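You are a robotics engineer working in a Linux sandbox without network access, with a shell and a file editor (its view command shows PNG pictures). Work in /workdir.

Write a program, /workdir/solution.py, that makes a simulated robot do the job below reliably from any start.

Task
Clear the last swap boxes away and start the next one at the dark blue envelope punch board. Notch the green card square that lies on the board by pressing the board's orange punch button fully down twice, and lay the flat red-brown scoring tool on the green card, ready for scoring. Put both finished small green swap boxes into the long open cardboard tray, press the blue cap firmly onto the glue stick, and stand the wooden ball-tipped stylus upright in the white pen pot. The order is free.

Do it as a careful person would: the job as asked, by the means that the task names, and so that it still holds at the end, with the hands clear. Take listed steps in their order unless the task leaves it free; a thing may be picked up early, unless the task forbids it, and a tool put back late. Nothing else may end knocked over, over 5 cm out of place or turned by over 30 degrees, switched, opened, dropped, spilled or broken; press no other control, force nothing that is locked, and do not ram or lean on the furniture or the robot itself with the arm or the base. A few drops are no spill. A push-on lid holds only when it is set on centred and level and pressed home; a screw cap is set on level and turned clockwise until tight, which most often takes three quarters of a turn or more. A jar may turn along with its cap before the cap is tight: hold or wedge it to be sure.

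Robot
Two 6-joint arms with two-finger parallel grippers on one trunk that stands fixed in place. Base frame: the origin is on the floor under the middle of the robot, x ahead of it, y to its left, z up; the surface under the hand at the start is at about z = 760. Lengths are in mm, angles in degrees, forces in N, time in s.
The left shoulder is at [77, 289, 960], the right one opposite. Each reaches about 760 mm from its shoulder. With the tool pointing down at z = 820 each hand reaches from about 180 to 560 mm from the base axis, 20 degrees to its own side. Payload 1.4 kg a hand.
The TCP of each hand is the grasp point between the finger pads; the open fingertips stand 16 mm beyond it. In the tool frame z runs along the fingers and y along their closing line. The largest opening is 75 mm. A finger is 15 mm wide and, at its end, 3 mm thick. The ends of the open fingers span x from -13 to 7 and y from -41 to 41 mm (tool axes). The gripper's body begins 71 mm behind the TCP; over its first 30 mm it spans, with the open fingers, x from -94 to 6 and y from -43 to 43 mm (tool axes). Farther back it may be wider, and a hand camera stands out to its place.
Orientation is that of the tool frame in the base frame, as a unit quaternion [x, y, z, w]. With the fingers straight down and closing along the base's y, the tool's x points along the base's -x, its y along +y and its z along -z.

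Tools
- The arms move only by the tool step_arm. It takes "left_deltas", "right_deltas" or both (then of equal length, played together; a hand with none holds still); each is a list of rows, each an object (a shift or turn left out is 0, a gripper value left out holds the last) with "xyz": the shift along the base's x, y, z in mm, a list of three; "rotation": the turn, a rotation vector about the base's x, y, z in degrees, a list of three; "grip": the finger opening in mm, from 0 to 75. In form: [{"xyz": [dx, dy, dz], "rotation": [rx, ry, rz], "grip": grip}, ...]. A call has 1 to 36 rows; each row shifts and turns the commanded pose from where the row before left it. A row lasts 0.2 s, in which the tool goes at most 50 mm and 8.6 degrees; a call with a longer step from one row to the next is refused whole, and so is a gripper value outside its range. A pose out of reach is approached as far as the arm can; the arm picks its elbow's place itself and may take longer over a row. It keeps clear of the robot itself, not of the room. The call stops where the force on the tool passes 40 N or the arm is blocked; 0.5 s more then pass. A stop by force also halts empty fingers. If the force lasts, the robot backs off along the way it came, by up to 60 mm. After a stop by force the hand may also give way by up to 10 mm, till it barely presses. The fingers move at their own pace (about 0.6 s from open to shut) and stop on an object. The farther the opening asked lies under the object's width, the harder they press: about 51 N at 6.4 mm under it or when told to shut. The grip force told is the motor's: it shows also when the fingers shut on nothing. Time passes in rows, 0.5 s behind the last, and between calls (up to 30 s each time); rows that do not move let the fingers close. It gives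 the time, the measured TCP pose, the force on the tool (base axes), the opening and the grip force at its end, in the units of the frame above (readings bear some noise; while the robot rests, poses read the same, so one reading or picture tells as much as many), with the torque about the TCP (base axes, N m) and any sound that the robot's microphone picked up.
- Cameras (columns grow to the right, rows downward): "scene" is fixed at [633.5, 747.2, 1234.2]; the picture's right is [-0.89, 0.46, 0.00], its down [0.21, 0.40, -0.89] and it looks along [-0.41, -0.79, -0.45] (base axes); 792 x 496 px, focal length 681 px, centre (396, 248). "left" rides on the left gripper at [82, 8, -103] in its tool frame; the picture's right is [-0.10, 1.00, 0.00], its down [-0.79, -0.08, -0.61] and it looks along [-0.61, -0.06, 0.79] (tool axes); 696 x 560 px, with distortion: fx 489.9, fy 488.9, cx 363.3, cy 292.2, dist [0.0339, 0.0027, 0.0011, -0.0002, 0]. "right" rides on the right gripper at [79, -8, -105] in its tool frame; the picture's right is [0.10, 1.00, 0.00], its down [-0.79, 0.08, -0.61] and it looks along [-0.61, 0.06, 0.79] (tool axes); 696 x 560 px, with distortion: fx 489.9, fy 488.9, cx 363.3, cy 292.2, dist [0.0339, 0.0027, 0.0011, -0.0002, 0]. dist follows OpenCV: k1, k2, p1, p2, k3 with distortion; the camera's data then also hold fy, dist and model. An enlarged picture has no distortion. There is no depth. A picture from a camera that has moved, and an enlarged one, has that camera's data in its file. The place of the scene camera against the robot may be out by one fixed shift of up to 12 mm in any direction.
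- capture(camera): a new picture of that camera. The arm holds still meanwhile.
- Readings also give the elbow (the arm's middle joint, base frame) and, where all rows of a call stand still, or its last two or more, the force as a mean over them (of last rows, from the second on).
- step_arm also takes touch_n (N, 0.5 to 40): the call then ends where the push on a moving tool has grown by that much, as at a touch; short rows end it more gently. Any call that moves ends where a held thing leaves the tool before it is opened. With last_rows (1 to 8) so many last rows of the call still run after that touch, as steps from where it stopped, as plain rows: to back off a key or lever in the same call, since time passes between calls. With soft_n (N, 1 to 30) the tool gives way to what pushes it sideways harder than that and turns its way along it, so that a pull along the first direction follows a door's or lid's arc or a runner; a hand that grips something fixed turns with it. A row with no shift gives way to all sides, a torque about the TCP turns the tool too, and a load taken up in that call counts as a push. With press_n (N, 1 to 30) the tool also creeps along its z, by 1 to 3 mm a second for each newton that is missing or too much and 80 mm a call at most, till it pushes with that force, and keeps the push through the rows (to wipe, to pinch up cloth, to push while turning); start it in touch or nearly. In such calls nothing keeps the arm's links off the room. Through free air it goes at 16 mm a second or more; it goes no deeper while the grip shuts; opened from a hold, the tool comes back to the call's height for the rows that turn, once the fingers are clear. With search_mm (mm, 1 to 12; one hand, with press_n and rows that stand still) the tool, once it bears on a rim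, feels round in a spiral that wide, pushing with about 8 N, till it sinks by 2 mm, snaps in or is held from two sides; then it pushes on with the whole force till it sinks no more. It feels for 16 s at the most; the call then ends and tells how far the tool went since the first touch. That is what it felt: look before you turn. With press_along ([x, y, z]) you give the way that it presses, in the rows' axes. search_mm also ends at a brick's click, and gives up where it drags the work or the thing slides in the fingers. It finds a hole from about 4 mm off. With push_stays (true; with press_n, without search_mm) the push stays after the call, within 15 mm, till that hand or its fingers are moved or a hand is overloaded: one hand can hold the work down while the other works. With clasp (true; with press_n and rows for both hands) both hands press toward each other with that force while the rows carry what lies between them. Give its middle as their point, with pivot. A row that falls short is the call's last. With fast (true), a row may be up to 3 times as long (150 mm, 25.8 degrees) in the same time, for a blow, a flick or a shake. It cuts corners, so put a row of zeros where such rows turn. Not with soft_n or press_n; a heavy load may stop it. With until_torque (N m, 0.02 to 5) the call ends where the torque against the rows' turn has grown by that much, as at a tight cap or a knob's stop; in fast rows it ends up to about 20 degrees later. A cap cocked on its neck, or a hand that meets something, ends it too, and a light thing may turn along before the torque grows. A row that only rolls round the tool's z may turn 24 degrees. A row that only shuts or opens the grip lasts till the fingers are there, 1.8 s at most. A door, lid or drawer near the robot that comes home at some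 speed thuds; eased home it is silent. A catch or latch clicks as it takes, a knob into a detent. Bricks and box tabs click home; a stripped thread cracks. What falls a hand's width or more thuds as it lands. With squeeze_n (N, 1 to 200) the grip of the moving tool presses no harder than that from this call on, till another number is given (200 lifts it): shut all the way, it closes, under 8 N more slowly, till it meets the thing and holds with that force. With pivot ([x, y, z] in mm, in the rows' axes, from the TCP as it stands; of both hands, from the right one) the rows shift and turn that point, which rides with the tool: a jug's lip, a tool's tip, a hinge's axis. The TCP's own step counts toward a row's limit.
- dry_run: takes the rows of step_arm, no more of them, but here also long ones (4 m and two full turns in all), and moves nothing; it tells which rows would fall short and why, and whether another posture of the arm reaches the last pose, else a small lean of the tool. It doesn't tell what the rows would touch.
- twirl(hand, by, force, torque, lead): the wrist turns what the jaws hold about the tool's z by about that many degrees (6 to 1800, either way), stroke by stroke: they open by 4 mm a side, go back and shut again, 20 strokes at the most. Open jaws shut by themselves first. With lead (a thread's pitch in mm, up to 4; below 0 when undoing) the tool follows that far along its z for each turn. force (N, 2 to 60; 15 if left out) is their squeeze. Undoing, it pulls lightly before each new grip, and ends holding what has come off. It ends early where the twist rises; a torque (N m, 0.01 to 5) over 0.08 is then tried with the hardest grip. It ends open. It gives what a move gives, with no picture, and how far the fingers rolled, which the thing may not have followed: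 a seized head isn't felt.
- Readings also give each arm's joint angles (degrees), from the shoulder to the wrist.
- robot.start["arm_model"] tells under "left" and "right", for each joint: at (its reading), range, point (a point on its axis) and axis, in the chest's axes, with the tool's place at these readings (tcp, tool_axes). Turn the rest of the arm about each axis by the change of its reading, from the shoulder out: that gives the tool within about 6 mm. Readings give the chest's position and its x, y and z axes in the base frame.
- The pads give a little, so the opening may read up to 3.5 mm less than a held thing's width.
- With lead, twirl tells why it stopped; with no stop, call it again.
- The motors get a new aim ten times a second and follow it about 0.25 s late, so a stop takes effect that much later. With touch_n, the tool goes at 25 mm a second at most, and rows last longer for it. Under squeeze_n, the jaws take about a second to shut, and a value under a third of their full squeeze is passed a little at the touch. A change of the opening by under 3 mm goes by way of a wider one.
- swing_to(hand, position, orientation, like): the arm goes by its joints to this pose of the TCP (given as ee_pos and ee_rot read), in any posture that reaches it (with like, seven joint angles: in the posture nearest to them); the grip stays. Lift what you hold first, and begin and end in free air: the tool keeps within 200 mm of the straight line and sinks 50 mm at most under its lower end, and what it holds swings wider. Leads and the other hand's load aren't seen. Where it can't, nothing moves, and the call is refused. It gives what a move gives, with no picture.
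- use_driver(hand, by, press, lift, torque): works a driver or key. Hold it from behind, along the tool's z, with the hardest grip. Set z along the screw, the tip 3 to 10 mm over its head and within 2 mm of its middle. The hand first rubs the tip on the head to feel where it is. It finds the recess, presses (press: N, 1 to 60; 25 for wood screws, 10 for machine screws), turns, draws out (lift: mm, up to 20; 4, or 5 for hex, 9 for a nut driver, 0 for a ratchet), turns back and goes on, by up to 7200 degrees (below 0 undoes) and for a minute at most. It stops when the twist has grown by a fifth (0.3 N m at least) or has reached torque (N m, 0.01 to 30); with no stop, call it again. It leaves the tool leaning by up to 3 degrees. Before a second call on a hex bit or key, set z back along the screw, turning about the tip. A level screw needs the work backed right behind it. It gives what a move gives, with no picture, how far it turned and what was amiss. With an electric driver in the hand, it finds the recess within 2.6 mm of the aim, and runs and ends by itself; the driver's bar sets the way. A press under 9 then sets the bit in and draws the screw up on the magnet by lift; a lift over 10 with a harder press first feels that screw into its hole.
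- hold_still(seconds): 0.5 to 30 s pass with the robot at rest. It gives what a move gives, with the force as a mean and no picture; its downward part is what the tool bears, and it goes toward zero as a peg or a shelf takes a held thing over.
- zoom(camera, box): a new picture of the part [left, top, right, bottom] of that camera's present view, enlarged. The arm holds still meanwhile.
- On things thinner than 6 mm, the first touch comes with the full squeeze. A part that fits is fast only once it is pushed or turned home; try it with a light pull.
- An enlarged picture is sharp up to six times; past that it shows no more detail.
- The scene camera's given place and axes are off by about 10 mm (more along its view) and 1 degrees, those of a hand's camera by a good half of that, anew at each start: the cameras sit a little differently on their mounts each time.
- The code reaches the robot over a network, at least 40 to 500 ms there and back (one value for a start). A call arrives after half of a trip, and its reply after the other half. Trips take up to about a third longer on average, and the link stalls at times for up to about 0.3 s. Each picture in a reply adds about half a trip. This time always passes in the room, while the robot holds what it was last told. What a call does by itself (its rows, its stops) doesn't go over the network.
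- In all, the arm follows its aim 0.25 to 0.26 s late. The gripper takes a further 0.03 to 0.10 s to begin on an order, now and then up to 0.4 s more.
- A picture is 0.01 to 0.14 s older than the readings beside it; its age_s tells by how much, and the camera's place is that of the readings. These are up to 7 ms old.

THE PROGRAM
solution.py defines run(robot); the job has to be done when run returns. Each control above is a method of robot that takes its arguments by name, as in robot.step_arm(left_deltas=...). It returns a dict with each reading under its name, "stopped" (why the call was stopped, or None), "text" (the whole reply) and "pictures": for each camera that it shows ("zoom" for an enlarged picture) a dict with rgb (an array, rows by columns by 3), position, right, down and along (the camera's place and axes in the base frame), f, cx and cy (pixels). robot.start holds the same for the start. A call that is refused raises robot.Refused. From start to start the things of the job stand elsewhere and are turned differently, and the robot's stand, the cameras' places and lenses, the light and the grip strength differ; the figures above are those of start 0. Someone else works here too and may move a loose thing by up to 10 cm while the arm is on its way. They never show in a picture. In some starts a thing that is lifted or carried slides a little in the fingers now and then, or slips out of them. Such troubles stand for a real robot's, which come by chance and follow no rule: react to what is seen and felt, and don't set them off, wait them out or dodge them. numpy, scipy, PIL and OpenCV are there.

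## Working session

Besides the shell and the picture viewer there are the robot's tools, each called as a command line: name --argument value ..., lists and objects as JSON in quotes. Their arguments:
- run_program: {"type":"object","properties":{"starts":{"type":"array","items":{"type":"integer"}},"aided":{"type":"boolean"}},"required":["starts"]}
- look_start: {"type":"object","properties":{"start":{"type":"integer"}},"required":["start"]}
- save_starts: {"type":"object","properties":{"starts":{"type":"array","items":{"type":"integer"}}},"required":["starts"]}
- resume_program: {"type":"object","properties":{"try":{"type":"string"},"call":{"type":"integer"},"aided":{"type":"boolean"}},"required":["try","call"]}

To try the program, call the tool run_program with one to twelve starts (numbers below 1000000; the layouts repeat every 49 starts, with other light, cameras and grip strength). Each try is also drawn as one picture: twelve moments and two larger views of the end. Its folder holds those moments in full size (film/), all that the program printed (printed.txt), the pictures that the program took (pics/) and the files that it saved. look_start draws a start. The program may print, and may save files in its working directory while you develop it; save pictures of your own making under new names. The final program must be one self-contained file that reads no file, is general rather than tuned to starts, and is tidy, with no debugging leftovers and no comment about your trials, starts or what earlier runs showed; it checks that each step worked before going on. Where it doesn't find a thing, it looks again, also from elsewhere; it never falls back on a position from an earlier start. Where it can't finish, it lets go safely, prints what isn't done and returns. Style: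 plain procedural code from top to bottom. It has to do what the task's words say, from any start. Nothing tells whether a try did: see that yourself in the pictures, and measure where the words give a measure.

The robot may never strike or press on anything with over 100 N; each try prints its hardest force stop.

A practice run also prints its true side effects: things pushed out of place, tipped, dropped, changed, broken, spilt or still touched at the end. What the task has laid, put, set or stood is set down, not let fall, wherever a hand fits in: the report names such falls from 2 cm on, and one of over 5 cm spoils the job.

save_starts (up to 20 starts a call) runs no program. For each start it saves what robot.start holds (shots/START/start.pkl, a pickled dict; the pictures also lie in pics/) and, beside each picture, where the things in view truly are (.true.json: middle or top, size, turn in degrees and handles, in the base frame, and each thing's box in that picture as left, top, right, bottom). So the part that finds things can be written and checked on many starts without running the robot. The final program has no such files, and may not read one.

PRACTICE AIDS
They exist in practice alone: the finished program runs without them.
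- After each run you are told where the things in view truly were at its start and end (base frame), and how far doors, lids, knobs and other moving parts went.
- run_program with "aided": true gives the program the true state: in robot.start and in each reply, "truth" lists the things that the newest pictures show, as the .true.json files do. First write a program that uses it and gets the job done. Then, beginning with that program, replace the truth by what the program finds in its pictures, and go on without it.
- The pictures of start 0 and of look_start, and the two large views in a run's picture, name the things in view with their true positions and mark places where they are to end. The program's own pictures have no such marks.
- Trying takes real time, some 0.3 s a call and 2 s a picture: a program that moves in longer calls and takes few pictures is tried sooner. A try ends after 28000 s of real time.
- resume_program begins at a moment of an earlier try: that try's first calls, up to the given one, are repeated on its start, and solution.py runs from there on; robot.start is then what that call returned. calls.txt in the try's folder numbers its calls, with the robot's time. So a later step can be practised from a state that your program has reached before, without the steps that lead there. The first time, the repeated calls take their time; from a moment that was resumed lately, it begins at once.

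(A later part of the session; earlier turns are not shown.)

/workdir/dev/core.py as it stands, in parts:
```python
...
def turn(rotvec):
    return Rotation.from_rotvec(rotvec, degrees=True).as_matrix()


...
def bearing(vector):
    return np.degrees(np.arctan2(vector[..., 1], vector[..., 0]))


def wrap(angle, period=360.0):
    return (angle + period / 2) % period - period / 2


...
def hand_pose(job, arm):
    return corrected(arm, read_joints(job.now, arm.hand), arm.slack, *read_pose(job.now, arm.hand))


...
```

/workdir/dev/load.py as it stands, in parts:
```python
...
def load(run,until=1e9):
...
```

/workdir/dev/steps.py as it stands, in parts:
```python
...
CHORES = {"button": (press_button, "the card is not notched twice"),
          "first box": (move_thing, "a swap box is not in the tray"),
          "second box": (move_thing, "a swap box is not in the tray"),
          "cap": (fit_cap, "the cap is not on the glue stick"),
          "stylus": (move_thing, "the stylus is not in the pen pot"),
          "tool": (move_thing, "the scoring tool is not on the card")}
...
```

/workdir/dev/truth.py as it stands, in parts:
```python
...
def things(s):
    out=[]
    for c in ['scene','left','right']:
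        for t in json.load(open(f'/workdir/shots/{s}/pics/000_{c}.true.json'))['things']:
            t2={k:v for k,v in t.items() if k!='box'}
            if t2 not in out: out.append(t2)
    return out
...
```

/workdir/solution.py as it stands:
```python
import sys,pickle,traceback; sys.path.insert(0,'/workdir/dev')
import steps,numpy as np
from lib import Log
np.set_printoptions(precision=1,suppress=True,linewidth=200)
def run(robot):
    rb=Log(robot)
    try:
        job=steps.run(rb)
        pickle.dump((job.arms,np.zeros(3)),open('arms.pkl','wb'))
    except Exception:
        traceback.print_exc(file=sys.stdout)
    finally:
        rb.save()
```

View /workdir/runs/052_start30/film.png

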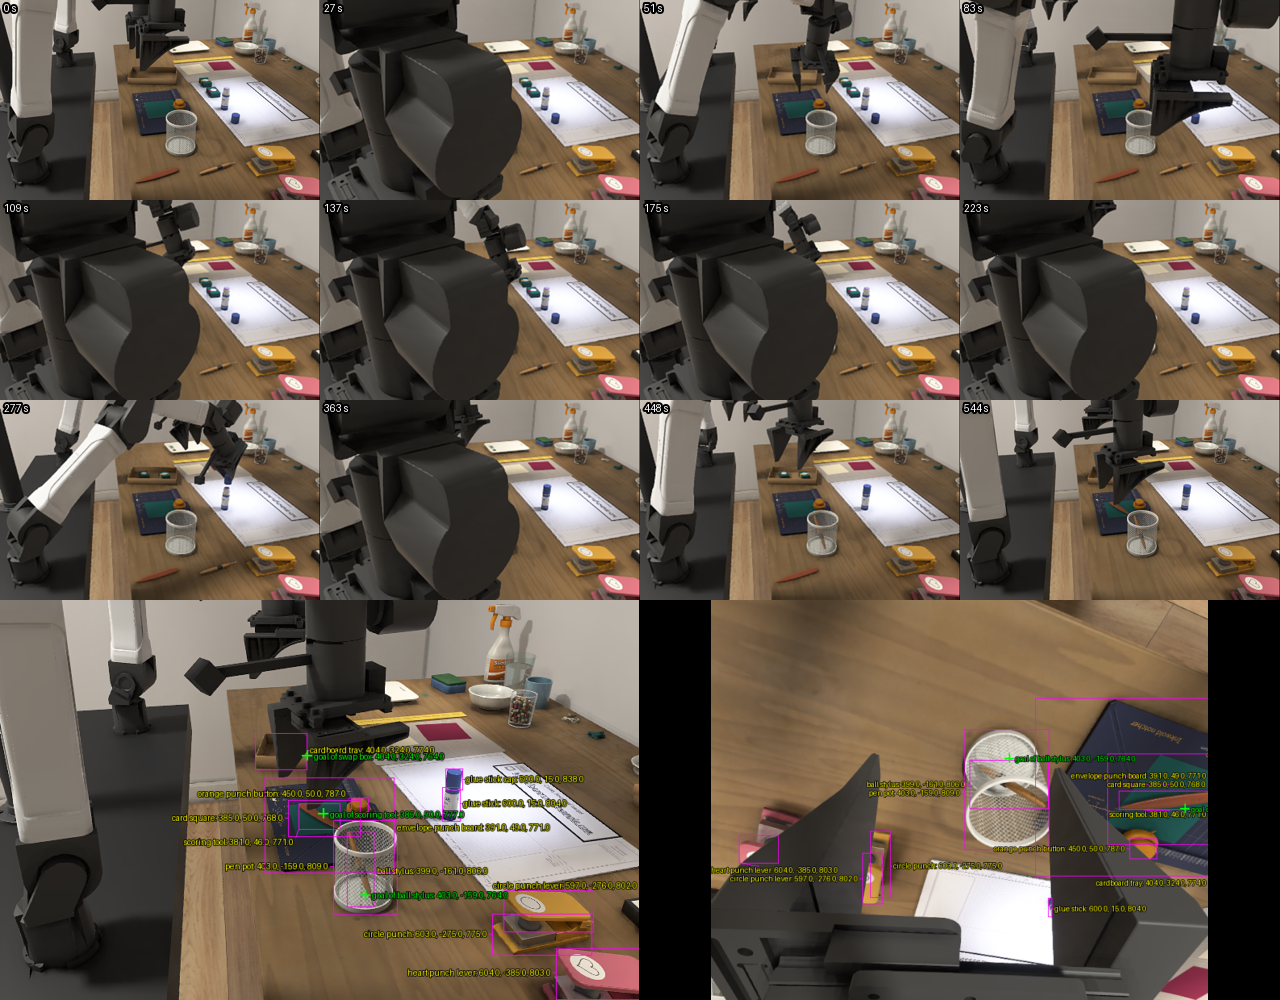

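```bash
cd /workdir; cat dev/show.py; ulimit -v 3400000; timeout 200 python dev/show.py 052_start30 left 384 413 | cut -c1-200; timeout 200 python dev/show.py 051_start15 left 398 413 | cut -c1-200;  timeout 200 python dev/show.py 052_start22 right 418 440 | cut -c1-200
```

```text
import sys,pickle,glob,numpy as np
np.set_printoptions(precision=1,suppress=True,linewidth=200)
run=sys.argv[1]; h=sys.argv[2]; a,b=float(sys.argv[3]),float(sys.argv[4])
L=pickle.load(open(glob.glob(f'/workdir/runs/{run}*/log.pkl')[0],'rb'))
t=0
for i,(n,k,r) in enumerate(L):
    t=r.get('time',t)
    if not a<=t<=b: continue
    if 'time' not in r: print(i,n,k); continue
    rows=k.get(h+'_deltas',[])
    print(i,'%.0f'%t,len(rows),np.sum([x.get('xyz',[0,0,0]) for x in rows],0),np.array(r[h+'_ee_pos']),np.array(r[h+'_joint angles']),np.array(r[h+'_wrist_force']),r[h+'_opening'],(r['stopped'] or '')[:80],*[l[:250] for l in r['text'].split('\n') if not l.startswith(('left_','right_','left j','right j','chest','time','stop'))])
259 384 2 [-1.8 -0.5  5.1] [341.7 -70.2 785.5] [ 63.3  61.1   0.   61.4  62.4 105.6 -71.8] [ 1.  -1.7  3.3] 23.0 
260 386 2 [0 0 0] [342.  -70.4 785.6] [ 63.3  61.1   0.   61.5  62.3 105.7 -71.8] [ 1.6 -4.9  3.3] 7.6 
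261 388 5 [ 6.4 -2.2 77.3] [342.3 -69.3 843.7] [ 63.2  57.    0.   55.8  72.3 105.7 -71.9] [-0.2  0.8 -1.1] 7.6 
262 392 17 [-95.8 -36.9 177.7] [ 250.9 -108.  1022. ] [64.7 34.3  0.  49.9 75.3 92.3 11.3] [ 0.6 -1.5 -0.9] 7.6 
263 capture {'camera': 'left'}
264 394 10 [163.7 -62.6 -55.5] [ 409.1 -172.4  982.1] [52.5 28.4  0.  91.4 -5.  86.3  0. ] [ 0.  -0.3  2.2] 7.6 
265 397 8 [   0.4    1.3 -102.9] [ 409.8 -173.3  879.4] [ 52.6  38.4   0.  100.6 -23.9  86.4  -0.4] [-1.6  0.6  3.4] 7.6 
266 398 2 [ 0.6 -0.1 -4. ] [ 410.  -173.5  874.5] [ 52.6  39.1   0.  100.8 -24.7  86.4  -0.4] [-0.5 -0.1  2.3] 7.6 
267 399 2 [ 0.4 -0.  -4. ] [ 411.5 -172.3  870.5] [ 52.4  39.6   0.  100.9 -25.2  86.4  -0.4] [-0.7 -0.4  1.7] 7.6 
268 400 2 [-0.  -0.5 -4. ] [ 411.8 -173.6  867.2] [ 52.4  40.2   0.  100.9 -26.   86.5  -0.4] [-0.8  0.5  2.9] 7.6 
269 401 2 [-0.3  0.4 -4. ] [ 411.3 -172.2  862.6] [ 52.4  40.6   0.  101.3 -26.8  86.4  -0.4] [-0.3  0.   2. ] 7.6 
270 402 3 [-3.3 -3.1 -4. ] [ 409.5 -174.2  858.9] [ 52.7  41.2   0.  101.3 -27.4  86.6  -0.4] [0.4 0.6 2.1] 7.6 
271 403 2 [-1.2 -1.1 -2.3] [ 409.9 -175.5  858.7] [ 52.7  41.4   0.  101.4 -28.   86.7  -0.4] [0.8 0.3 2.8] 7.6 
272 404 2 [-0.7  0.4 -2.1] [ 409.9 -176.   858.5] [ 52.8  41.6   0.  101.5 -28.6  86.7  -0.4] [0.6 0.1 3.4] 7.6 
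273 405 2 [-0.7  0.8 -1.9] [ 409.8 -176.   858.5] [ 52.8  41.6   0.  101.7 -29.   86.7  -0.4] [0.6 0.9 2.3] 7.6 
274 406 2 [-0.7  0.8 -1.9] [ 409.8 -176.   858.4] [ 52.8  41.6   0.  102.1 -29.9  86.7  -0.4] [0.8 0.4 2.8] 7.6 
275 407 2 [-0.7  0.8 -1.7] [ 409.6 -175.9  858.3] [ 52.8  41.7   0.  102.5 -30.8  86.7  -0.4] [ 0.9 -0.3  3.9] 7.6 
276 408 2 [ 4.8 -1.4 14.2] [ 411.4 -174.7  858.7] [ 52.6  41.6   0.  102.5 -30.9  86.6  -0.4] [-3.3  2.6  1.3] 7.6 
277 409 2 [0 0 0] [ 411.3 -174.8  858.9] [ 52.6  41.6   0.  102.6 -30.9  86.7  -0.4] [ 1.3 -2.1 -1.4] 19.5 
278 411 6 [ 3.8 -2.1 63.9] [ 411.9 -174.2  907.5] [ 52.5  35.3   0.  100.2 -22.3  86.6  -0.4] [-0.9 -0.1 -3. ] 19.5 
241 400 10 [183.  -55.5 -38.7] [ 503.8 -152.3  976.3] [46.8 40.   0.  72.6  4.  95.2  1.9] [-0.8  1.2  1.7] 7.9 
242 403 8 [  -1.2    0.4 -101.1] [ 504.9 -154.7  876.6] [ 46.9  47.9   0.   82.9 -14.6  95.4   1.7] [ 0.2 -0.7  2.3] 7.9 
243 404 2 [-1.1  1.4 -4. ] [ 503.7 -153.6  873. ] [ 46.9  47.9   0.   83.8 -15.5  95.4   1.7] [ 0.5 -0.6  1.4] 7.9 
244 405 2 [-0.3  0.6 -4. ] [ 503.1 -152.7  867.5] [ 46.9  48.4   0.   84.4 -16.4  95.4   1.7] [ 0.5 -0.4  1.6] 7.9 
245 406 2 [ 0.1 -0.1 -4. ] [ 502.5 -152.2  863.1] [ 46.9  48.7   0.   84.7 -17.1  95.4   1.7] [-1.3  1.2  1.7] 7.9 
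246 407 2 [ 0.5 -0.5 -4. ] [ 502.5 -152.2  857.5] [ 46.9  49.4   0.   84.7 -17.6  95.5   1.7] [-1.5  2.   0.9] 7.9 
247 408 2 [ 0.5 -0.5 -4. ] [ 503.3 -152.2  853.2] [ 46.9  50.    0.   84.7 -18.1  95.5   1.6] [-2.7  1.9  1.3] 7.9 
248 409 2 [-0.1 -0.6 -1.8] [ 503.8 -152.4  852.8] [ 46.9  50.1   0.   84.7 -18.4  95.4   1.6] [-1.5  0.5  2.1] 7.9 
249 410 2 [-1.1 -1.4  6.3] [ 502.9 -153.   853.1] [ 47.   50.1   0.   84.6 -18.2  95.5   1.6] [-3.2  3.2 -0.4] 7.9 
250 411 2 [0 0 0] [ 503.4 -152.6  853.2] [ 46.9  50.1   0.   84.7 -18.2  95.4   1.7] [-0.6  0.6 -0.1] 19.7 
206 419 2 [0 0 0] [ 404.  -367.7  776.4] [-26.8  34.4   0.  116.1  30.7  71.4  90.1] [ 1.6 -0.7  1.7] 7.4 
207 421 5 [11.  -1.9 71.3] [ 403.9 -366.2  836.8] [-26.6  25.7   0.  112.7  42.9  71.4  90.2] [ 3.5 -2.1 -3.1] 7.3 
208 427 26 [-60.8  38.8 190.4] [ 344.7 -329.4 1036.8] [ -4.8   7.7   0.   82.5  83.5  86.4 -21.1] [-0.1 -0.2  0.9] 6.0 
209 capture {'camera': 'right'}
210 431 12 [ 70.8 110.8 -67.6] [ 417.4 -219.   964.2] [ 16.7 -16.7   0.  142.6  -7.1  99.4   2.9] [ 3.  -0.1 -0.1] 6.0 
211 434 8 [  -2.5    0.2 -106.6] [ 420.2 -217.5  868. ] [ 16.8   2.8   0.  155.9 -41.1  99.5   2.9] [-0.3 -0.2  3.4] 6.0 
212 435 3 [-3.2 -0.6 -4. ] [ 419.9 -217.1  867.5] [ 17.    3.3   0.  156.6 -43.2  99.8   3. ] [ 0.  -0.1  3.7] 6.0 
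213 437 3 [-3.  -0.9 -4. ] [ 419.6 -217.2  866.5] [ 17.1   3.8   0.  157.5 -45.3  99.9   3. ] [ 1.6 -0.8  4. ] 6.0 
214 438 2 [-2.8 -0.9 -4. ] [ 419.2 -217.3  866. ] [ 17.1   4.5   0.  158.3 -47.7  99.9   3. ] [ 1.4 -0.8  3.5] 6.0 
```

```bash
cd /workdir; for r in runs/04[3-7]_start* runs/05[12]_start*; do [ -f $r/out.txt ] && { echo -n "$(basename $r) "; grep -A3 "sighted pot" $r/out.txt | grep " down " | sed 's/  */ /g; s/\[ /[/g' | awk '{ $4=sprintf("%.1f",$4); print }' | cut -c1-150 | tail -1; }; done
```

```text
043_start12 407 r down -1.0 [31.7 0. 19.2 0. -18. 0. 0. 23. 0. ] [456. -144.9 849.7] F [0. 0.7 3.1] o 6.2
043_start26 557 r down -2.8 [-35.6 0. 20.6 180. -18. 0. 0. 23. 0. ] [495.4 -145.9 852. ] F [-0.4 -1.3 4. ] o 7.3
043_start27 628 r down -2.1 [-39.9 0. 18.5 180. -12. 0. 0. 23. 0. ] [502.9 -241.7 856.8] F [-0.9 -0.5 3.1] o 6.5
043_start28 383 r down 0.7 [31.3 0. 20.2 0. -18. 0. 0. 23. 0. ] [352.2 -170.1 851. ] F [1. -0.8 5.4] o 6.3
043_start35 434 l down -0.8 [-34.6 0. 18. 180. -18. 0. 0. 23. 0. ] [419.6 -120.2 852.6] F [0.4 0.4 3.8] o 6.8
043_start54 371 r down -1.3 [-34.3 0. 22.3 180. -12. 0. 0. 23. 0. ] [503.2 -94.9 853.2] F [0.7 0.2 4. ] o 7.2
044_start76 412 r down 0.1 [-35.9 0. 17.6 180. -12. 0. 0. 23. 0. ] [503.2 -242.9 854.9] F [-1.1 -0.7 3.9] o 6.7
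044_start9 680 l down -2.5 [-34.3 0. 18.2 180. -18. 0. 0. 23. 0. ] [452.3 -196.8 850.9] F [1.2 0. 3.1] o 7.5
046_start16 368 r down 3.2 [30.3 0. 19.4 0. -18. 0. 0. 23. 0. ] [506.7 -139.9 853. ] F [-0.3 0.2 4.6] o 5.3
046_start33 435 l down -5.5 [-34.6 0. 19.1 180. -18. 0. 0. 23. 0. ] [419.7 -163.9 848.4] F [0.9 -0.3 2.3] o 8.2
046_start36 604 l down -2.7 [-36.5 0. 18.7 180. -18. 0. 0. 23. 0. ] [444.3 -208.1 853. ] F [-0.1 -0.3 3.2] o 6.8
046_start60 477 r down -1.1 [-35.9 0. 19.8 180. -18. 0. 0. 23. 0. ] [406.2 -138.5 854.1] F [-0.8 -1. 4.8] o 7.0
046_start66 528 l down -2.2 [-34.2 0. 19.1 180. -18. 0. 0. 23. 0. ] [400.7 -160.8 850.8] F [-0.2 -0.2 3.2] o 7.4
046_start8 552 l down -0.3 [-35.6 0. 19. 180. -18. 0. 0. 23. 0. ] [358.9 -188.1 854.5] F [0.4 -0.2 3.9] o 7.0
047_start0 429 r down -1.3 [-35. 0. 19.6 180. -12. 0. 0. 23. 0. ] [453.1 -188.7 852.9] F [-0.2 -0.8 4.4] o 7.2
047_start10 401 r down -1.8 [-35.1 0. 18.8 180. -18. 0. 0. 23. 0. ] [455.2 -137.8 852.1] F [-0.1 -1.5 4.1] o 7.5
047_start13 516 l down -0.3 [-33.8 0. 16.7 180. -12. 0. 0. 23. 0. ] [400.8 -171.4 851.7] F [-1.3 0.6 3.4] o 6.7
047_start15 1590 l down -4.6 [-34.9 0. 18.2 180. -18. 0. 0. 23. 0. ] [472.1 -144.1 848.8] F [-0.9 2.5 2.3] o 7.8
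047_start18 469 r down -2.0 [30.5 0. 18.6 0. -18. 0. 0. 23. 0. ] [456.5 -86.6 847.9] F [0.1 0.6 3.1] o 6.1
047_start4 493 l down 0.1 [-34.3 0. 19.1 180. -18. 0. 0. 23. 0. ] [504.6 -126.2 853.1] F [-0.5 0. 3.7] o 6.8
047_start6 1691 r down -4.7 [-36.6 0. 20.9 180. -18. 0. 0. 23. 0. ] [453.2 -126. 851.5] F [-0.5 0.7 2.6] o 8.1
047_start7 454 l down -4.6 [-34.3 0. 18.7 180. -18. 0. 0. 23. 0. ] [476.8 -184.6 849.3] F [0.8 -0.6 2.6] o 8.0
051_start15 409 l down -4.6 [-35.1 0. 18. 180. -18. 0. 0. 23. 0. ] [502.1 -149.6 849.7] F [-1.5 0.5 2.1] o 7.9
051_start18 419 r down -2.3 [31.5 0. 18.7 0. -18. 0. 0. 23. 0. ] [456.3 -87.3 848.4] F [-1.3 -0.5 5. ] o 6.0
051_start19 418 r down -0.9 [-34.9 0. 18.7 180. -18. 0. 0. 23. 0. ] [460.8 -85.7 853. ] F [0.2 1.1 3.7] o 7.4
051_start6 371 r down -1.2 [-35.5 0. 20.4 180. -18. 0. 0. 23. 0. ] [504.4 -139.6 853.6] F [-1.2 0.8 3.4] o 7.2
052_start20 446 l down -4.6 [-35.7 0. 20.1 180. -18. 0. 0. 23. 0. ] [498.8 -157.8 850.2] F [0.2 0.2 2.9] o 7.7
052_start21 413 l down -2.7 [-34.9 0. 18.6 180. -18. 0. 0. 23. 0. ] [448.6 -157.2 851.2] F [-1.1 2.6 3.6] o 7.3
052_start22 524 r down 1.8 [-34.8 0. 20.6 180. -18. 0. 0. 23. 0. ] [413.5 -219.7 855.7] F [-0.5 0.4 4.2] o 6.7
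052_start23 367 r down -0.8 [-36. 0. 19.3 180. -18. 0. 0. 23. 0. ] [454.6 -85.3 854.4] F [-0.3 -0.3 3.9] o 7.0
052_start24 435 l down -1.4 [-34.6 0. 19.4 180. -18. 0. 0. 23. 0. ] [445.2 -155.4 852.9] F [-0.3 0.1 4.2] o 7.2
052_start25 315 r down -0.6 [-36.4 0. 20.6 180. -18. 0. 0. 23. 0. ] [505.2 -138.8 855.1] F [0.5 0.6 4.2] o 7.0
052_start29 387 r down -4.5 [-36.8 0. 19.2 180. -18. 0. 0. 23. 0. ] [381.9 -134.6 851.6] F [-0.6 0.9 2.6] o 8.2
052_start30 407 l down -4.4 [-34.7 0. 17.6 180. -18. 0. 0. 23. 0. ] [410.5 -169.4 849.1] F [0.9 -0.3 3.9] o 7.6
052_start32 358 r down -2.5 [-35.2 0. 19.3 180. -18. 0. 0. 23. 0. ] [406.1 -90.4 851.8] F [0.4 -0.9 3.4] o 7.7
052_start37 335 r down -1.2 [-38.1 0. 19.5 180. -18. 0. 0. 23. 0. ] [505.4 -89.7 856.3] F [-2.7 0.2 4.5] o 6.7
```

```bash
cd /workdir; for r in 034_start31 035_start31 037_start5 038_start5 039_start5; do echo == $r; cat runs/$r/solution.py | head -60; cat runs/$r/printed.txt | cut -c1-220 | head -30; done 2>/dev/null | head -170; python -c "
import json,glob
f=glob.glob('/workdir/shots/0/**/*scene.true.json',recursive=True)[0]
d=json.load(open(f))
print([t for t in (d if isinstance(d,list) else d.get('things',d)) if 'stylus' in str(t) or 'pot' in str(t)])"
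```

```text
== 034_start31
import sys; sys.path.insert(0,'/workdir/dev')
import numpy as np
np.set_printoptions(precision=1,suppress=True,linewidth=200)
def tell(robot,tag,cam='scene'):
    r=robot.capture(camera=cam)
    print(tag,[{k:v for k,v in t.items() if k not in('name','box')} for t in r['truth'] if t['name']=='ball stylus'],[t['centre'] for t in r['truth'] if t['name']=='pen pot' and 'centre' in t])
def run(robot):
    tell(robot,'held','right')
    robot.step_arm(right_deltas=[{'grip':18.8}])
    tell(robot,'open','right')
    robot.hold_still(seconds=2)
    tell(robot,'later','right')
    robot.step_arm(right_deltas=[{'xyz':[0,0,9.2]}]*6)
    tell(robot,'lifted','right')
held [{'centre': [399.0, -130.0, 833.0], 'size': [108.0, 9.0, 9.0], 'yaw': -126.0, 'tilt': 79, 'foot_top_z': [778.0, 887.0]}] [[390.0, -145.0, 809.0]]
open [{'centre': [385.0, -137.0, 807.0], 'size': [108.0, 9.0, 9.0], 'yaw': 35.0, 'tilt': 125, 'foot_top_z': [761.0, 854.0]}] [[390.0, -145.0, 809.0]]
later [{'centre': [392.0, -146.0, 806.0], 'size': [108.0, 9.0, 9.0], 'yaw': 49.0, 'tilt': 122, 'foot_top_z': [760.0, 852.0]}] [[390.0, -145.0, 809.0]]
lifted [{'centre': [392.0, -146.0, 806.0], 'size': [108.0, 9.0, 9.0], 'yaw': 49.0, 'tilt': 122, 'foot_top_z': [760.0, 852.0]}] [[390.0, -145.0, 809.0]]
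== 035_start31
import sys; sys.path.insert(0,'/workdir/dev')
import numpy as np
np.set_printoptions(precision=1,suppress=True,linewidth=200)
def tell(robot,tag,cam='right'):
    r=robot.capture(camera=cam)
    print(tag,[(t['centre'],t['yaw'],t['tilt'],t['foot_top_z']) for t in r['truth'] if t['name']=='ball stylus'],[t['centre'] for t in r['truth'] if t['name']=='pen pot' and 'centre' in t])
def run(robot):
    r=robot.step_arm(right_deltas=[{'xyz':[2,2.7,0]}]*2+[{}]); print(r['right_ee_pos'],r['right_wrist_force'])
    tell(robot,'fwd')
    r=robot.step_arm(right_deltas=[{'xyz':[0,0,-3]}]*2+[{}]); print(r['right_ee_pos'],r['right_wrist_force'])
    tell(robot,'down')
    r=robot.step_arm(right_deltas=[{'grip':7.5}]); print(r['right_opening'])
    tell(robot,'loose')
    r=robot.step_arm(right_deltas=[{'grip':11}]); print(r['right_opening'])
    tell(robot,'looser')
    robot.step_arm(right_deltas=[{'grip':18.8}])
    tell(robot,'open')
    robot.step_arm(right_deltas=[{'xyz':[0,0,9.2]}]*6)
    robot.hold_still(seconds=10)
    tell(robot,'lifted')
[389.0, -126.6, 889.0] [-1.4, -1.5, 2.1]
fwd [([403.0, -127.0, 832.0], -124.0, 79, [778.0, 886.0])] [[390.0, -145.0, 809.0]]
[390.0, -126.4, 883.7] [-1.2, -1.4, 2.9]
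down [([404.0, -127.0, 827.0], -124.0, 79, [773.0, 881.0])] [[390.0, -145.0, 809.0]]
7.5
loose [([408.0, -122.0, 818.0], -118.0, 84, [763.0, 872.0])] [[391.0, -145.0, 809.0]]
10.5
looser [([407.0, -121.0, 818.0], -109.0, 84, [763.0, 873.0])] [[391.0, -145.0, 809.0]]
open [([408.0, -121.0, 818.0], -96.0, 85, [763.0, 873.0])] [[392.0, -144.0, 809.0]]
lifted [([408.0, -121.0, 818.0], -96.0, 85, [763.0, 873.0])] [[392.0, -144.0, 809.0]]
== 037_start5
import pickle,numpy as np
np.set_printoptions(precision=1,suppress=True,linewidth=200)
def look(robot,tag):
    r=robot.capture(camera='scene')
    for t in r['truth']:
        if t['name'] in('ball stylus',) and 'centre' in t: print(tag,{k:(np.array(v) if isinstance(v,list) else v) for k,v in t.items() if k not in('name','box')})
    return r
def run(robot):
    r=look(robot,'start')
    b=[t['box'] for t in r['truth'] if t['name']=='pen pot'][0]
    cx,cy=(b[0]+b[2])//2,(b[1]+b[3])//2-15
    for i,(n,k) in enumerate(pickle.load(open('/workdir/dev/replay.pkl','rb'))):
        r=getattr(robot,n)(**k); look(robot,'%d %s'%(199+i,np.array(r['right_ee_pos'])))
        if i in(3,6,7,8): robot.zoom(camera='scene',box=[int(cx-70),int(cy-70),int(cx+70),int(cy+70)])
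start {'centre': array([501., -89., 929.]), 'size': array([108.,   9.,   9.]), 'yaw': -164.0, 'tilt': 75, 'foot_top_z': array([875., 983.])}
Traceback (most recent call last):
  File "solution.py", line 10, in run
    b=[t['box'] for t in r['truth'] if t['name']=='pen pot'][0]
       ~^^^^^^^
KeyError: 'box'
== 038_start5
import pickle,numpy as np
np.set_printoptions(precision=1,suppress=True,linewidth=200)
def look(robot,tag):
    r=robot.capture(camera='scene')
    for t in r['truth']:
        if t['name'] in('ball stylus',) and 'centre' in t: print(tag,t['centre'],t['yaw'],t.get('tilt'),t['foot_top_z'])
    return r
def run(robot):
    r=look(robot,'start'); p=r['pictures']['scene']
    d=np.array([490,-95,830.])-p['position']; z=d@p['along']
    cx,cy=p['cx']+p['f']*(d@p['right'])/z,p['cy']+p['f']*(d@p['down'])/z
    for i,(n,k) in enumerate(pickle.load(open('/workdir/dev/replay.pkl','rb'))):
        r=getattr(robot,n)(**k); look(robot,'%d %s'%(199+i,np.array(r['right_ee_pos'])))
        if i in(3,6,7,8): robot.zoom(camera='scene',box=[int(cx-80),int(cy-80),int(cx+80),int(cy+80)])
start [501.0, -89.0, 929.0] -164.0 75 [875.0, 983.0]
199 [492.7 -88.2 877.5] [499.0, -90.0, 828.0] -163.0 75 [774.0, 881.0]
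200 [492.7 -87.2 872.7] [500.0, -90.0, 823.0] -163.0 75 [770.0, 877.0]
201 [494.  -88.7 869.4] [500.0, -90.0, 820.0] -163.0 75 [766.0, 874.0]
202 [494.7 -88.7 865.7] [501.0, -90.0, 816.0] -163.0 75 [763.0, 870.0]
203 [496.3 -87.9 865.3] [503.0, -89.0, 816.0] -163.0 75 [763.0, 870.0]
204 [497.8 -87.5 865.1] [504.0, -88.0, 816.0] -162.0 74 [763.0, 869.0]
205 [498.  -87.4 864.7] [504.0, -88.0, 816.0] -162.0 73 [763.0, 869.0]
206 [498.4 -86.9 866.3] [507.0, -86.0, 815.0] -160.0 71 [763.0, 868.0]
207 [496.7 -87.9 909.6] [507.0, -86.0, 815.0] -160.0 71 [763.0, 868.0]
208 [ 424.9 -125.6 1016. ] [507.0, -86.0, 815.0] -160.0 71 [763.0, 868.0]
== 039_start5
import pickle,numpy as np
np.set_printoptions(precision=1,suppress=True,linewidth=200)
def look(robot,tag,r):
    c=robot.capture(camera='scene')
    for t in c['truth']:
        if t['name'] in('ball stylus',) and 'centre' in t: print(tag,np.array(r['right_ee_pos']),r['right_wrist_force'][2],t['centre'],t.get('tilt'),t['foot_top_z'])
def run(robot):
    L=pickle.load(open('/workdir/dev/replay.pkl','rb'))
    for n,k in L[:7]: r=robot.step_arm(**k)
    r=robot.step_arm(right_deltas=[{'xyz':[-1,-1,-4]},{}]); look(robot,'more',r)
    r=robot.step_arm(**L[7][1]); look(robot,'open',r)
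    r=robot.step_arm(**L[8][1]); look(robot,'up',r)
more [498.8 -87.2 863.8] 5.3 [505.0, -88.0, 816.0] 72 [763.0, 869.0]
open [499.8 -86.3 866.2] 0.5 [507.0, -86.0, 815.0] 71 [763.0, 868.0]
up [494.9 -88.8 906. ] -3.9 [507.0, -86.0, 815.0] 71 [763.0, 868.0]
[{'name': 'ball stylus', 'centre': [353.0, -328.0, 764.0], 'size': [108.0, 9.0, 9.0], 'yaw': 165.0, 'tilt': 0, 'foot_top_z': [760.0, 769.0], 'box': [215, 185, 279, 193]}, {'name': 'pen pot', 'top': [440.0, -195.0, 764.0], 'size': [55.0, 55.0], 'yaw': -90.0}, {'name': 'pen pot', 'centre': [440.0, -195.0, 809.0], 'size': [80.0, 80.0, 98.0], 'yaw': -90.0, 'tilt': 0, 'foot_top_z': [760.0, 858.0], 'box': [180, 161, 245, 244]}]
```

```bash
cd /workdir; rm -f runs/05[12]_start{6,18,19,20,21,24,25,29,37}/log.pkl; cat > dev/x_sty.py <<'E'
import sys,pickle,traceback; sys.path.insert(0,'/workdir/dev')
import core,steps,numpy as np
np.set_printoptions(precision=1,suppress=True,linewidth=200)
steps.CHORES={'stylus':steps.CHORES['stylus']}
plain=core.send; state={'after':0}
class Done(Exception): pass
def send(job,arm,rows,**o):
    s=plain(job,arm,rows,**o)
    p,R=core.hand_pose(job,arm)
    held=job.held and job.held.goal=='pot' and p[2]<900 and np.linalg.norm((p-job.things['pot'].place)[:2])<40
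    if held: state['after']=2
    elif state['after']: state['after']-=1
    else: return s
    T={}
    for cam in (arm.hand,'scene'):
        for t in job.robot.capture(camera=cam)['truth']:
            if 'centre' in t: T[t['name']]=t
        if 'ball stylus' in T and 'pen pot' in T: break
    if 'ball stylus' in T and 'pen pot' in T:
        st,pot=T['ball stylus'],T['pen pot']
        if 'p0' not in state:
            state['p0']=np.array(pot['centre'])*[1,1,0]; state['R']=core.turn(core.bearing(R[:,2])*core.UP); state['y']=core.bearing(R[:,2])
            print('X potest',(job.things['pot'].place-state['p0'])@state['R'],file=job.out)
        f=lambda v:(np.array(v)-state['p0'])@state['R']
        print('X',arm.hand[0],'tcp',f(p),'tilt %.1f'%np.degrees(np.arccos(-R[2,2])),'o',job.now[arm.hand+'_opening'],'Fz',job.now[arm.hand+'_wrist_force'][2],'| sty',f(st['centre']),'lean',90-st['tilt'],'yaw %.0f'%core.wrap(st['yaw']-state['y'],180),st['foot_top_z'][0],'| pot',f(pot['centre']),pot['tilt'],file=job.out)
    if not held and not state['after']: raise Done()
    return s
core.send=send
def run(robot):
    try: steps.run(robot)
    except Done: pass
    except Exception: traceback.print_exc(file=sys.stdout)
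E
cp dev/x_sty.py solution.py
```

```text
(no output)
```

run_program --starts '[30,79,128,19,21,23]' --aided true

```text
start 30: the program ran to its end; ended at 221 s after 149 calls; force stops 0; side effects: none; picture: runs/053_start30/film.png
truly, at the start (base frame, mm): orange punch button middle [449.0, 50.0, 787.0], slid to -0.0 (shut 0.0, open 8.0); swap box middle [599.0, 215.0, 773.0], turned -90.0 degrees; cardboard tray top [403.0, 324.0, 764.0], turned 166.0 degrees; swap box middle [599.0, 125.0, 773.0], turned -90.0 degrees; glue stick middle [599.0, 15.0, 804.0], turned -90.0 degrees; scoring tool middle [317.0, -255.0, 763.0], turned -167.0 degrees; card square middle [385.0, 50.0, 768.0]; ball stylus middle [472.0, -258.0, 764.0], turned 13.0 degrees; pen pot top [400.0, -156.0, 764.0], turned 116.0 degrees; pen pot middle [400.0, -156.0, 809.0], turned 116.0 degrees; envelope punch board middle [391.0, 49.0, 771.0], turned -90.0 degrees; cardboard tray middle [403.0, 324.0, 774.0], turned 166.0 degrees; circle punch lever middle [597.0, -276.0, 802.0], turned to -0.0 degrees (shut 0.0, open 7.0); glue stick cap middle [600.0, -70.0, 778.0], turned -90.0 degrees; circle punch middle [603.0, -275.0, 775.0], turned -86.0 degrees; card square middle [604.0, 386.0, 763.0]
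truly, at the end (base frame, mm): swap box middle [599.0, 215.0, 773.0], turned -90.0 degrees; swap box middle [599.0, 125.0, 773.0], turned -90.0 degrees; glue stick middle [599.0, 15.0, 804.0], turned -90.0 degrees; scoring tool middle [317.0, -255.0, 763.0], turned -167.0 degrees; ball stylus middle [416.0, -178.0, 817.0], turned 132.0 degrees; pen pot top [401.0, -157.0, 764.0], turned 116.0 degrees; pen pot middle [401.0, -157.0, 809.0], turned 116.0 degrees; envelope punch board middle [391.0, 49.0, 771.0], turned -90.0 degrees; glue stick cap middle [600.0, -70.0, 778.0], turned -90.0 degrees; circle punch lever middle [597.0, -276.0, 802.0], turned to -0.0 degrees (shut 0.0, open 7.0)
truly, parts that move: orange punch button slides from 0 (shut) to 8 (open) mm: -0 at the start, -0 to -0 on the way, -0 at the end; circle punch lever turns from 0 (shut) to 7 (open) degrees: -0 at the start, -0 to -0 on the way, -0 at the end; heart punch lever turns from 0 (shut) to 7 (open) degrees: -0 at the start, -0 to -0 on the way, -0 at the end; flower embosser lever turns from 0 (shut) to 7 (open) degrees: -0 at the start, -0 to -0 on the way, -0 at the end; kitchen scale tare button slides from 0 (shut) to 2 (open) mm: -0 at the start, -0 to -0 on the way, -0 at the end
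cal [385.2  52.3  -0.1 104.2] 0.61 [0.9 1.  1. ] [9, 9]
cal [385.2  52.3  -0.2 104.2] 0.62 [0.9 0.9 1. ] [9, 9]

start 79: the program ran to its end; ended at 242 s after 146 calls; force stops 0; side effects: none; picture: runs/053_start79/film.png
truly, at the start (base frame, mm): orange punch button middle [449.0, 50.0, 787.0], slid to -0.0 (shut 0.0, open 8.0); swap box middle [599.0, 215.0, 773.0], turned -90.0 degrees; cardboard tray top [403.0, 324.0, 764.0], turned 166.0 degrees; swap box middle [599.0, 125.0, 773.0], turned -90.0 degrees; glue stick middle [599.0, 15.0, 804.0], turned -90.0 degrees; scoring tool middle [317.0, -255.0, 763.0], turned -167.0 degrees; card square middle [385.0, 50.0, 768.0]; ball stylus middle [472.0, -258.0, 764.0], turned 13.0 degrees; pen pot top [400.0, -156.0, 764.0], turned 116.0 degrees; envelope punch board middle [391.0, 49.0, 771.0], turned -90.0 degrees; cardboard tray middle [403.0, 324.0, 774.0], turned 166.0 degrees; pen pot middle [400.0, -156.0, 809.0], turned 116.0 degrees; card square middle [604.0, 386.0, 763.0]; glue stick cap middle [600.0, -70.0, 778.0], turned -90.0 degrees; craft mat middle [681.0, 365.0, 761.0], turned -86.0 degrees; grid paper pad middle [699.0, 35.0, 762.0], turned -86.0 degrees
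truly, at the end (base frame, mm): orange punch button middle [449.0, 50.0, 787.0], slid to -0.0 (shut 0.0, open 8.0); swap box middle [599.0, 215.0, 773.0], turned -90.0 degrees; cardboard tray top [403.0, 324.0, 764.0], turned 166.0 degrees; swap box middle [599.0, 125.0, 773.0], turned -90.0 degrees; glue stick middle [599.0, 15.0, 804.0], turned -90.0 degrees; scoring tool middle [317.0, -255.0, 763.0], turned -167.0 degrees; card square middle [385.0, 50.0, 768.0]; ball stylus middle [416.0, -177.0, 817.0], turned 141.0 degrees; pen pot top [401.0, -157.0, 764.0], turned 117.0 degrees; pen pot middle [401.0, -157.0, 809.0], turned 117.0 degrees; envelope punch board middle [391.0, 49.0, 771.0], turned -90.0 degrees; glue stick cap middle [600.0, -70.0, 778.0], turned -90.0 degrees; circle punch lever middle [597.0, -276.0, 802.0], turned to -0.0 degrees (shut 0.0, open 7.0)
truly, parts that move: orange punch button slides from 0 (shut) to 8 (open) mm: -0 at the start, -0 to -0 on the way, -0 at the end; circle punch lever turns from 0 (shut) to 7 (open) degrees: -0 at the start, -0 to -0 on the way, -0 at the end; heart punch lever turns from 0 (shut) to 7 (open) degrees: -0 at the start, -0 to -0 on the way, -0 at the end; flower embosser lever turns from 0 (shut) to 7 (open) degrees: -0 at the start, -0 to -0 on the way, -0 at the end
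cal [383.9  52.5  -0.1 104.5] 0.7 [1.1 1.1 1.6] [9, 9]
cal [383.9  52.5  -0.1 104.5] 0.7 [1.1 1.1 1.6] [9, 9]

start 128: the program ran to its end; ended at 370 s after 224 calls; force stops 0; side effects: none; picture: runs/053_start128/film.png
truly, at the start (base frame, mm): orange punch button middle [449.0, 50.0, 787.0], slid to -0.0 (shut 0.0, open 8.0); swap box middle [599.0, 215.0, 773.0], turned -90.0 degrees; cardboard tray top [403.0, 324.0, 764.0], turned 166.0 degrees; swap box middle [599.0, 125.0, 773.0], turned -90.0 degrees; glue stick middle [599.0, 15.0, 804.0], turned -90.0 degrees; scoring tool middle [317.0, -255.0, 763.0], turned -167.0 degrees; card square middle [385.0, 50.0, 768.0]; ball stylus middle [472.0, -258.0, 764.0], turned 13.0 degrees; pen pot top [400.0, -156.0, 764.0], turned 116.0 degrees; pen pot middle [400.0, -156.0, 809.0], turned 116.0 degrees; envelope punch board middle [391.0, 49.0, 771.0], turned -90.0 degrees; cardboard tray middle [403.0, 324.0, 774.0], turned 166.0 degrees; glue stick cap middle [600.0, -70.0, 778.0], turned -90.0 degrees; circle punch lever middle [597.0, -276.0, 802.0], turned to -0.0 degrees (shut 0.0, open 7.0); circle punch middle [603.0, -275.0, 775.0], turned -86.0 degrees; card square middle [604.0, 386.0, 763.0]
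truly, at the end (base frame, mm): orange punch button middle [449.0, 50.0, 787.0], slid to -0.0 (shut 0.0, open 8.0); swap box middle [599.0, 215.0, 773.0], turned -90.0 degrees; cardboard tray top [403.0, 324.0, 764.0], turned 166.0 degrees; swap box middle [599.0, 125.0, 773.0], turned -90.0 degrees; glue stick middle [599.0, 15.0, 804.0], turned -90.0 degrees; scoring tool middle [317.0, -255.0, 763.0], turned -167.0 degrees; card square middle [384.0, 51.0, 768.0]; ball stylus middle [417.0, -180.0, 817.0], turned -56.0 degrees; pen pot top [402.0, -159.0, 764.0], turned 117.0 degrees; pen pot middle [402.0, -159.0, 809.0], turned 117.0 degrees; envelope punch board middle [391.0, 49.0, 771.0], turned -90.0 degrees; glue stick cap middle [600.0, -70.0, 778.0], turned -90.0 degrees; circle punch lever middle [597.0, -276.0, 802.0], turned to -0.0 degrees (shut 0.0, open 7.0)
truly, parts that move: orange punch button slides from 0 (shut) to 8 (open) mm: -0 at the start, -0 to -0 on the way, -0 at the end; circle punch lever turns from 0 (shut) to 7 (open) degrees: -0 at the start, -0 to -0 on the way, -0 at the end; heart punch lever turns from 0 (shut) to 7 (open) degrees: -0 at the start, -0 to -0 on the way, -0 at the end; flower embosser lever turns from 0 (shut) to 7 (open) degrees: -0 at the start, -0 to -0 on the way, -0 at the end
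cal [383.6  52.5  -0.1 104.6] 0.53 [1.2 1.2 1.4] [9, 8]
cal [383.5  52.3  -0.1 104.6] 0.54 [1.2 1.3 1.4] [9, 9]
move thing: stopped in row 5 (left hand): the held thing left the tool; the commanded pose is now the measured one
move thing: stopped in row 5 (left hand): the held thing left the tool; the commanded pose is now the measured one

start 19: the program ran to its end; ended at 202 s after 108 calls; force stops 0; side effects: none; picture: runs/053_start19/film.png
truly, at the start (base frame, mm): orange punch button middle [399.0, 100.0, 787.0], slid to -0.0 (shut 0.0, open 8.0); swap box middle [549.0, 265.0, 773.0], turned -90.0 degrees; cardboard tray top [358.0, 394.0, 764.0], turned -73.0 degrees; swap box middle [549.0, 175.0, 773.0], turned -90.0 degrees; glue stick middle [549.0, 65.0, 804.0], turned -90.0 degrees; scoring tool middle [259.0, -142.0, 763.0], turned 157.0 degrees; card square middle [335.0, 100.0, 768.0]; ball stylus middle [425.0, -290.0, 764.0], turned -65.0 degrees; pen pot top [440.0, -95.0, 764.0], turned -90.0 degrees; envelope punch board middle [341.0, 99.0, 771.0], turned -90.0 degrees; pen pot middle [440.0, -95.0, 809.0], turned -90.0 degrees; cardboard tray middle [358.0, 394.0, 774.0], turned -73.0 degrees; glue stick cap middle [550.0, -20.0, 778.0], turned -90.0 degrees; circle punch lever middle [547.0, -226.0, 802.0], turned to -0.0 degrees (shut 0.0, open 7.0); circle punch middle [553.0, -225.0, 775.0], turned -86.0 degrees; grid paper pad middle [649.0, 85.0, 762.0], turned -86.0 degrees
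truly, at the end (base frame, mm): orange punch button middle [399.0, 100.0, 787.0], slid to -0.0 (shut 0.0, open 8.0); swap box middle [549.0, 265.0, 773.0], turned -90.0 degrees; cardboard tray top [358.0, 394.0, 764.0], turned -73.0 degrees; swap box middle [549.0, 175.0, 773.0], turned -90.0 degrees; glue stick middle [549.0, 65.0, 804.0], turned -90.0 degrees; scoring tool middle [259.0, -142.0, 763.0], turned 157.0 degrees; card square middle [335.0, 100.0, 768.0]; ball stylus middle [467.0, -82.0, 817.0], turned -144.0 degrees; pen pot top [444.0, -93.0, 764.0], turned -90.0 degrees; pen pot middle [444.0, -93.0, 809.0], turned -90.0 degrees; circle punch lever middle [547.0, -226.0, 802.0], turned to -0.0 degrees (shut 0.0, open 7.0); cardboard tray middle [358.0, 394.0, 774.0], turned -73.0 degrees; glue stick cap middle [550.0, -20.0, 778.0], turned -90.0 degrees; circle punch middle [553.0, -225.0, 775.0], turned -86.0 degrees; heart punch lever middle [554.0, -335.0, 803.0], turned to -0.0 degrees (shut 0.0, open 7.0); envelope punch board middle [341.0, 99.0, 771.0], turned -90.0 degrees
truly, parts that move: orange punch button slides from 0 (shut) to 8 (open) mm: -0 at the start, -0 to -0 on the way, -0 at the end; circle punch lever turns from 0 (shut) to 7 (open) degrees: -0 at the start, -0 to -0 on the way, -0 at the end; flower embosser lever turns from 0 (shut) to 7 (open) degrees: -0 at the start, -0 to -0 on the way, -0 at the end; kitchen scale tare button slides from 0 (shut) to 2 (open) mm: -0 at the start, -0 to -0 on the way, -0 at the end; heart punch lever turns from 0 (shut) to 7 (open) degrees: -0 at the start, -0 to -0 on the way, -0 at the end
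cal [336.1 101.1  -0.  104.3] 0.47 [0.8 0.8 1.3] [9, 9]
cal [336.1 101.1  -0.1 104.3] 0.46 [0.8 0.8 1.3] [9, 9]

start 21: the program ran to its end; ended at 231 s after 142 calls; force stops 0; side effects: none; picture: runs/053_start21/film.png
truly, at the start (base frame, mm): orange punch button middle [399.0, 50.0, 787.0], slid to -0.0 (shut 0.0, open 8.0); swap box middle [549.0, 215.0, 773.0], turned -90.0 degrees; cardboard tray top [299.0, 324.0, 764.0], turned 142.0 degrees; swap box middle [549.0, 125.0, 773.0], turned -90.0 degrees; glue stick middle [549.0, 15.0, 804.0], turned -90.0 degrees; scoring tool middle [245.0, -171.0, 763.0], turned -168.0 degrees; card square middle [335.0, 50.0, 768.0]; ball stylus middle [379.0, -255.0, 764.0], turned -134.0 degrees; pen pot top [440.0, -145.0, 764.0], turned -90.0 degrees; pen pot middle [440.0, -145.0, 809.0], turned -90.0 degrees; envelope punch board middle [341.0, 49.0, 771.0], turned -90.0 degrees; cardboard tray middle [299.0, 324.0, 774.0], turned 142.0 degrees; glue stick cap middle [550.0, -70.0, 778.0], turned -90.0 degrees; circle punch lever middle [547.0, -276.0, 802.0], turned to -0.0 degrees (shut 0.0, open 7.0); circle punch middle [553.0, -275.0, 775.0], turned -86.0 degrees; heart punch lever middle [554.0, -385.0, 803.0], turned to -0.0 degrees (shut 0.0, open 7.0)
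truly, at the end (base frame, mm): orange punch button middle [399.0, 50.0, 787.0], slid to -0.0 (shut 0.0, open 8.0); swap box middle [549.0, 215.0, 773.0], turned -90.0 degrees; cardboard tray top [299.0, 324.0, 764.0], turned 142.0 degrees; swap box middle [549.0, 125.0, 773.0], turned -90.0 degrees; glue stick middle [549.0, 15.0, 804.0], turned -90.0 degrees; scoring tool middle [245.0, -171.0, 763.0], turned -168.0 degrees; card square middle [335.0, 50.0, 768.0]; ball stylus middle [455.0, -168.0, 817.0], turned 116.0 degrees; pen pot top [441.0, -147.0, 764.0], turned -90.0 degrees; envelope punch board middle [341.0, 49.0, 771.0], turned -90.0 degrees; pen pot middle [441.0, -147.0, 809.0], turned -90.0 degrees; glue stick cap middle [550.0, -70.0, 778.0], turned -90.0 degrees; circle punch lever middle [547.0, -276.0, 802.0], turned to -0.0 degrees (shut 0.0, open 7.0); grid paper pad middle [649.0, 35.0, 762.0], turned -86.0 degrees; flower embosser lever middle [563.0, -501.0, 808.0], turned to -0.0 degrees (shut 0.0, open 7.0); circle punch middle [553.0, -275.0, 775.0], turned -86.0 degrees
truly, parts that move: orange punch button slides from 0 (shut) to 8 (open) mm: -0 at the start, -0 to -0 on the way, -0 at the end; circle punch lever turns from 0 (shut) to 7 (open) degrees: -0 at the start, -0 to -0 on the way, -0 at the end; heart punch lever turns from 0 (shut) to 7 (open) degrees: -0 at the start, -0 to -0 on the way, -0 at the end; flower embosser lever turns from 0 (shut) to 7 (open) degrees: -0 at the start, -0 to -0 on the way, -0 at the end; kitchen scale tare button slides from 0 (shut) to 2 (open) mm: -0 at the start, -0 to -0 on the way, -0 at the end
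cal [334.2  51.5  -0.1 104.5] 0.59 [0.9 1.  1. ] [9, 9]
cal [334.3  51.5  -0.  104.5] 0.58 [0.9 1.  1. ] [9, 9]

start 23: the program ran to its end; ended at 176 s after 104 calls; force stops 0; side effects: none; picture: runs/053_start23/film.png
truly, at the start (base frame, mm): orange punch button middle [399.0, 100.0, 787.0], slid to -0.0 (shut 0.0, open 8.0); swap box middle [549.0, 265.0, 773.0], turned -90.0 degrees; cardboard tray top [354.0, 464.0, 764.0], turned 125.0 degrees; swap box middle [549.0, 175.0, 773.0], turned -90.0 degrees; glue stick middle [549.0, 65.0, 804.0], turned -90.0 degrees; scoring tool middle [245.0, -155.0, 763.0], turned 159.0 degrees; card square middle [335.0, 100.0, 768.0]; ball stylus middle [327.0, -296.0, 764.0], turned -144.0 degrees; pen pot top [440.0, -95.0, 764.0], turned -90.0 degrees; pen pot middle [440.0, -95.0, 809.0], turned -90.0 degrees; envelope punch board middle [341.0, 99.0, 771.0], turned -90.0 degrees; cardboard tray middle [354.0, 464.0, 774.0], turned 125.0 degrees; card square middle [554.0, 436.0, 763.0]; glue stick cap middle [550.0, -20.0, 778.0], turned -90.0 degrees; craft mat middle [631.0, 415.0, 761.0], turned -86.0 degrees; circle punch lever middle [547.0, -226.0, 802.0], turned to -0.0 degrees (shut 0.0, open 7.0)
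truly, at the end (base frame, mm): orange punch button middle [399.0, 100.0, 787.0], slid to -0.0 (shut 0.0, open 8.0); swap box middle [549.0, 265.0, 773.0], turned -90.0 degrees; cardboard tray top [354.0, 464.0, 764.0], turned 125.0 degrees; swap box middle [549.0, 175.0, 773.0], turned -90.0 degrees; glue stick middle [549.0, 65.0, 804.0], turned -90.0 degrees; scoring tool middle [245.0, -155.0, 763.0], turned 159.0 degrees; card square middle [335.0, 100.0, 768.0]; ball stylus middle [463.0, -80.0, 816.0], turned -156.0 degrees; pen pot top [444.0, -93.0, 764.0], turned -90.0 degrees; pen pot middle [444.0, -93.0, 809.0], turned -90.0 degrees; cardboard tray middle [354.0, 464.0, 774.0], turned 125.0 degrees; circle punch lever middle [547.0, -226.0, 802.0], turned to -0.0 degrees (shut 0.0, open 7.0); glue stick cap middle [550.0, -20.0, 778.0], turned -90.0 degrees; circle punch middle [553.0, -225.0, 775.0], turned -86.0 degrees; heart punch lever middle [554.0, -335.0, 803.0], turned to -0.0 degrees (shut 0.0, open 7.0); envelope punch board middle [341.0, 99.0, 771.0], turned -90.0 degrees
truly, parts that move: orange punch button slides from 0 (shut) to 8 (open) mm: -0 at the start, -0 to -0 on the way, -0 at the end; circle punch lever turns from 0 (shut) to 7 (open) degrees: -0 at the start, -0 to -0 on the way, -0 at the end; flower embosser lever turns from 0 (shut) to 7 (open) degrees: -0 at the start, -0 to -0 on the way, -0 at the end; heart punch lever turns from 0 (shut) to 7 (open) degrees: -0 at the start, -0 to -0 on the way, -0 at the end; kitchen scale tare button slides from 0 (shut) to 2 (open) mm: -0 at the start, -0 to -0 on the way, -0 at the end
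cal [336.2 102.2   0.1 104.2] 0.59 [1.1 1.2 1.3] [9, 9]
cal [336.3 102.2   0.1 104.2] 0.59 [1.1 1.2 1.3] [9, 9]
```

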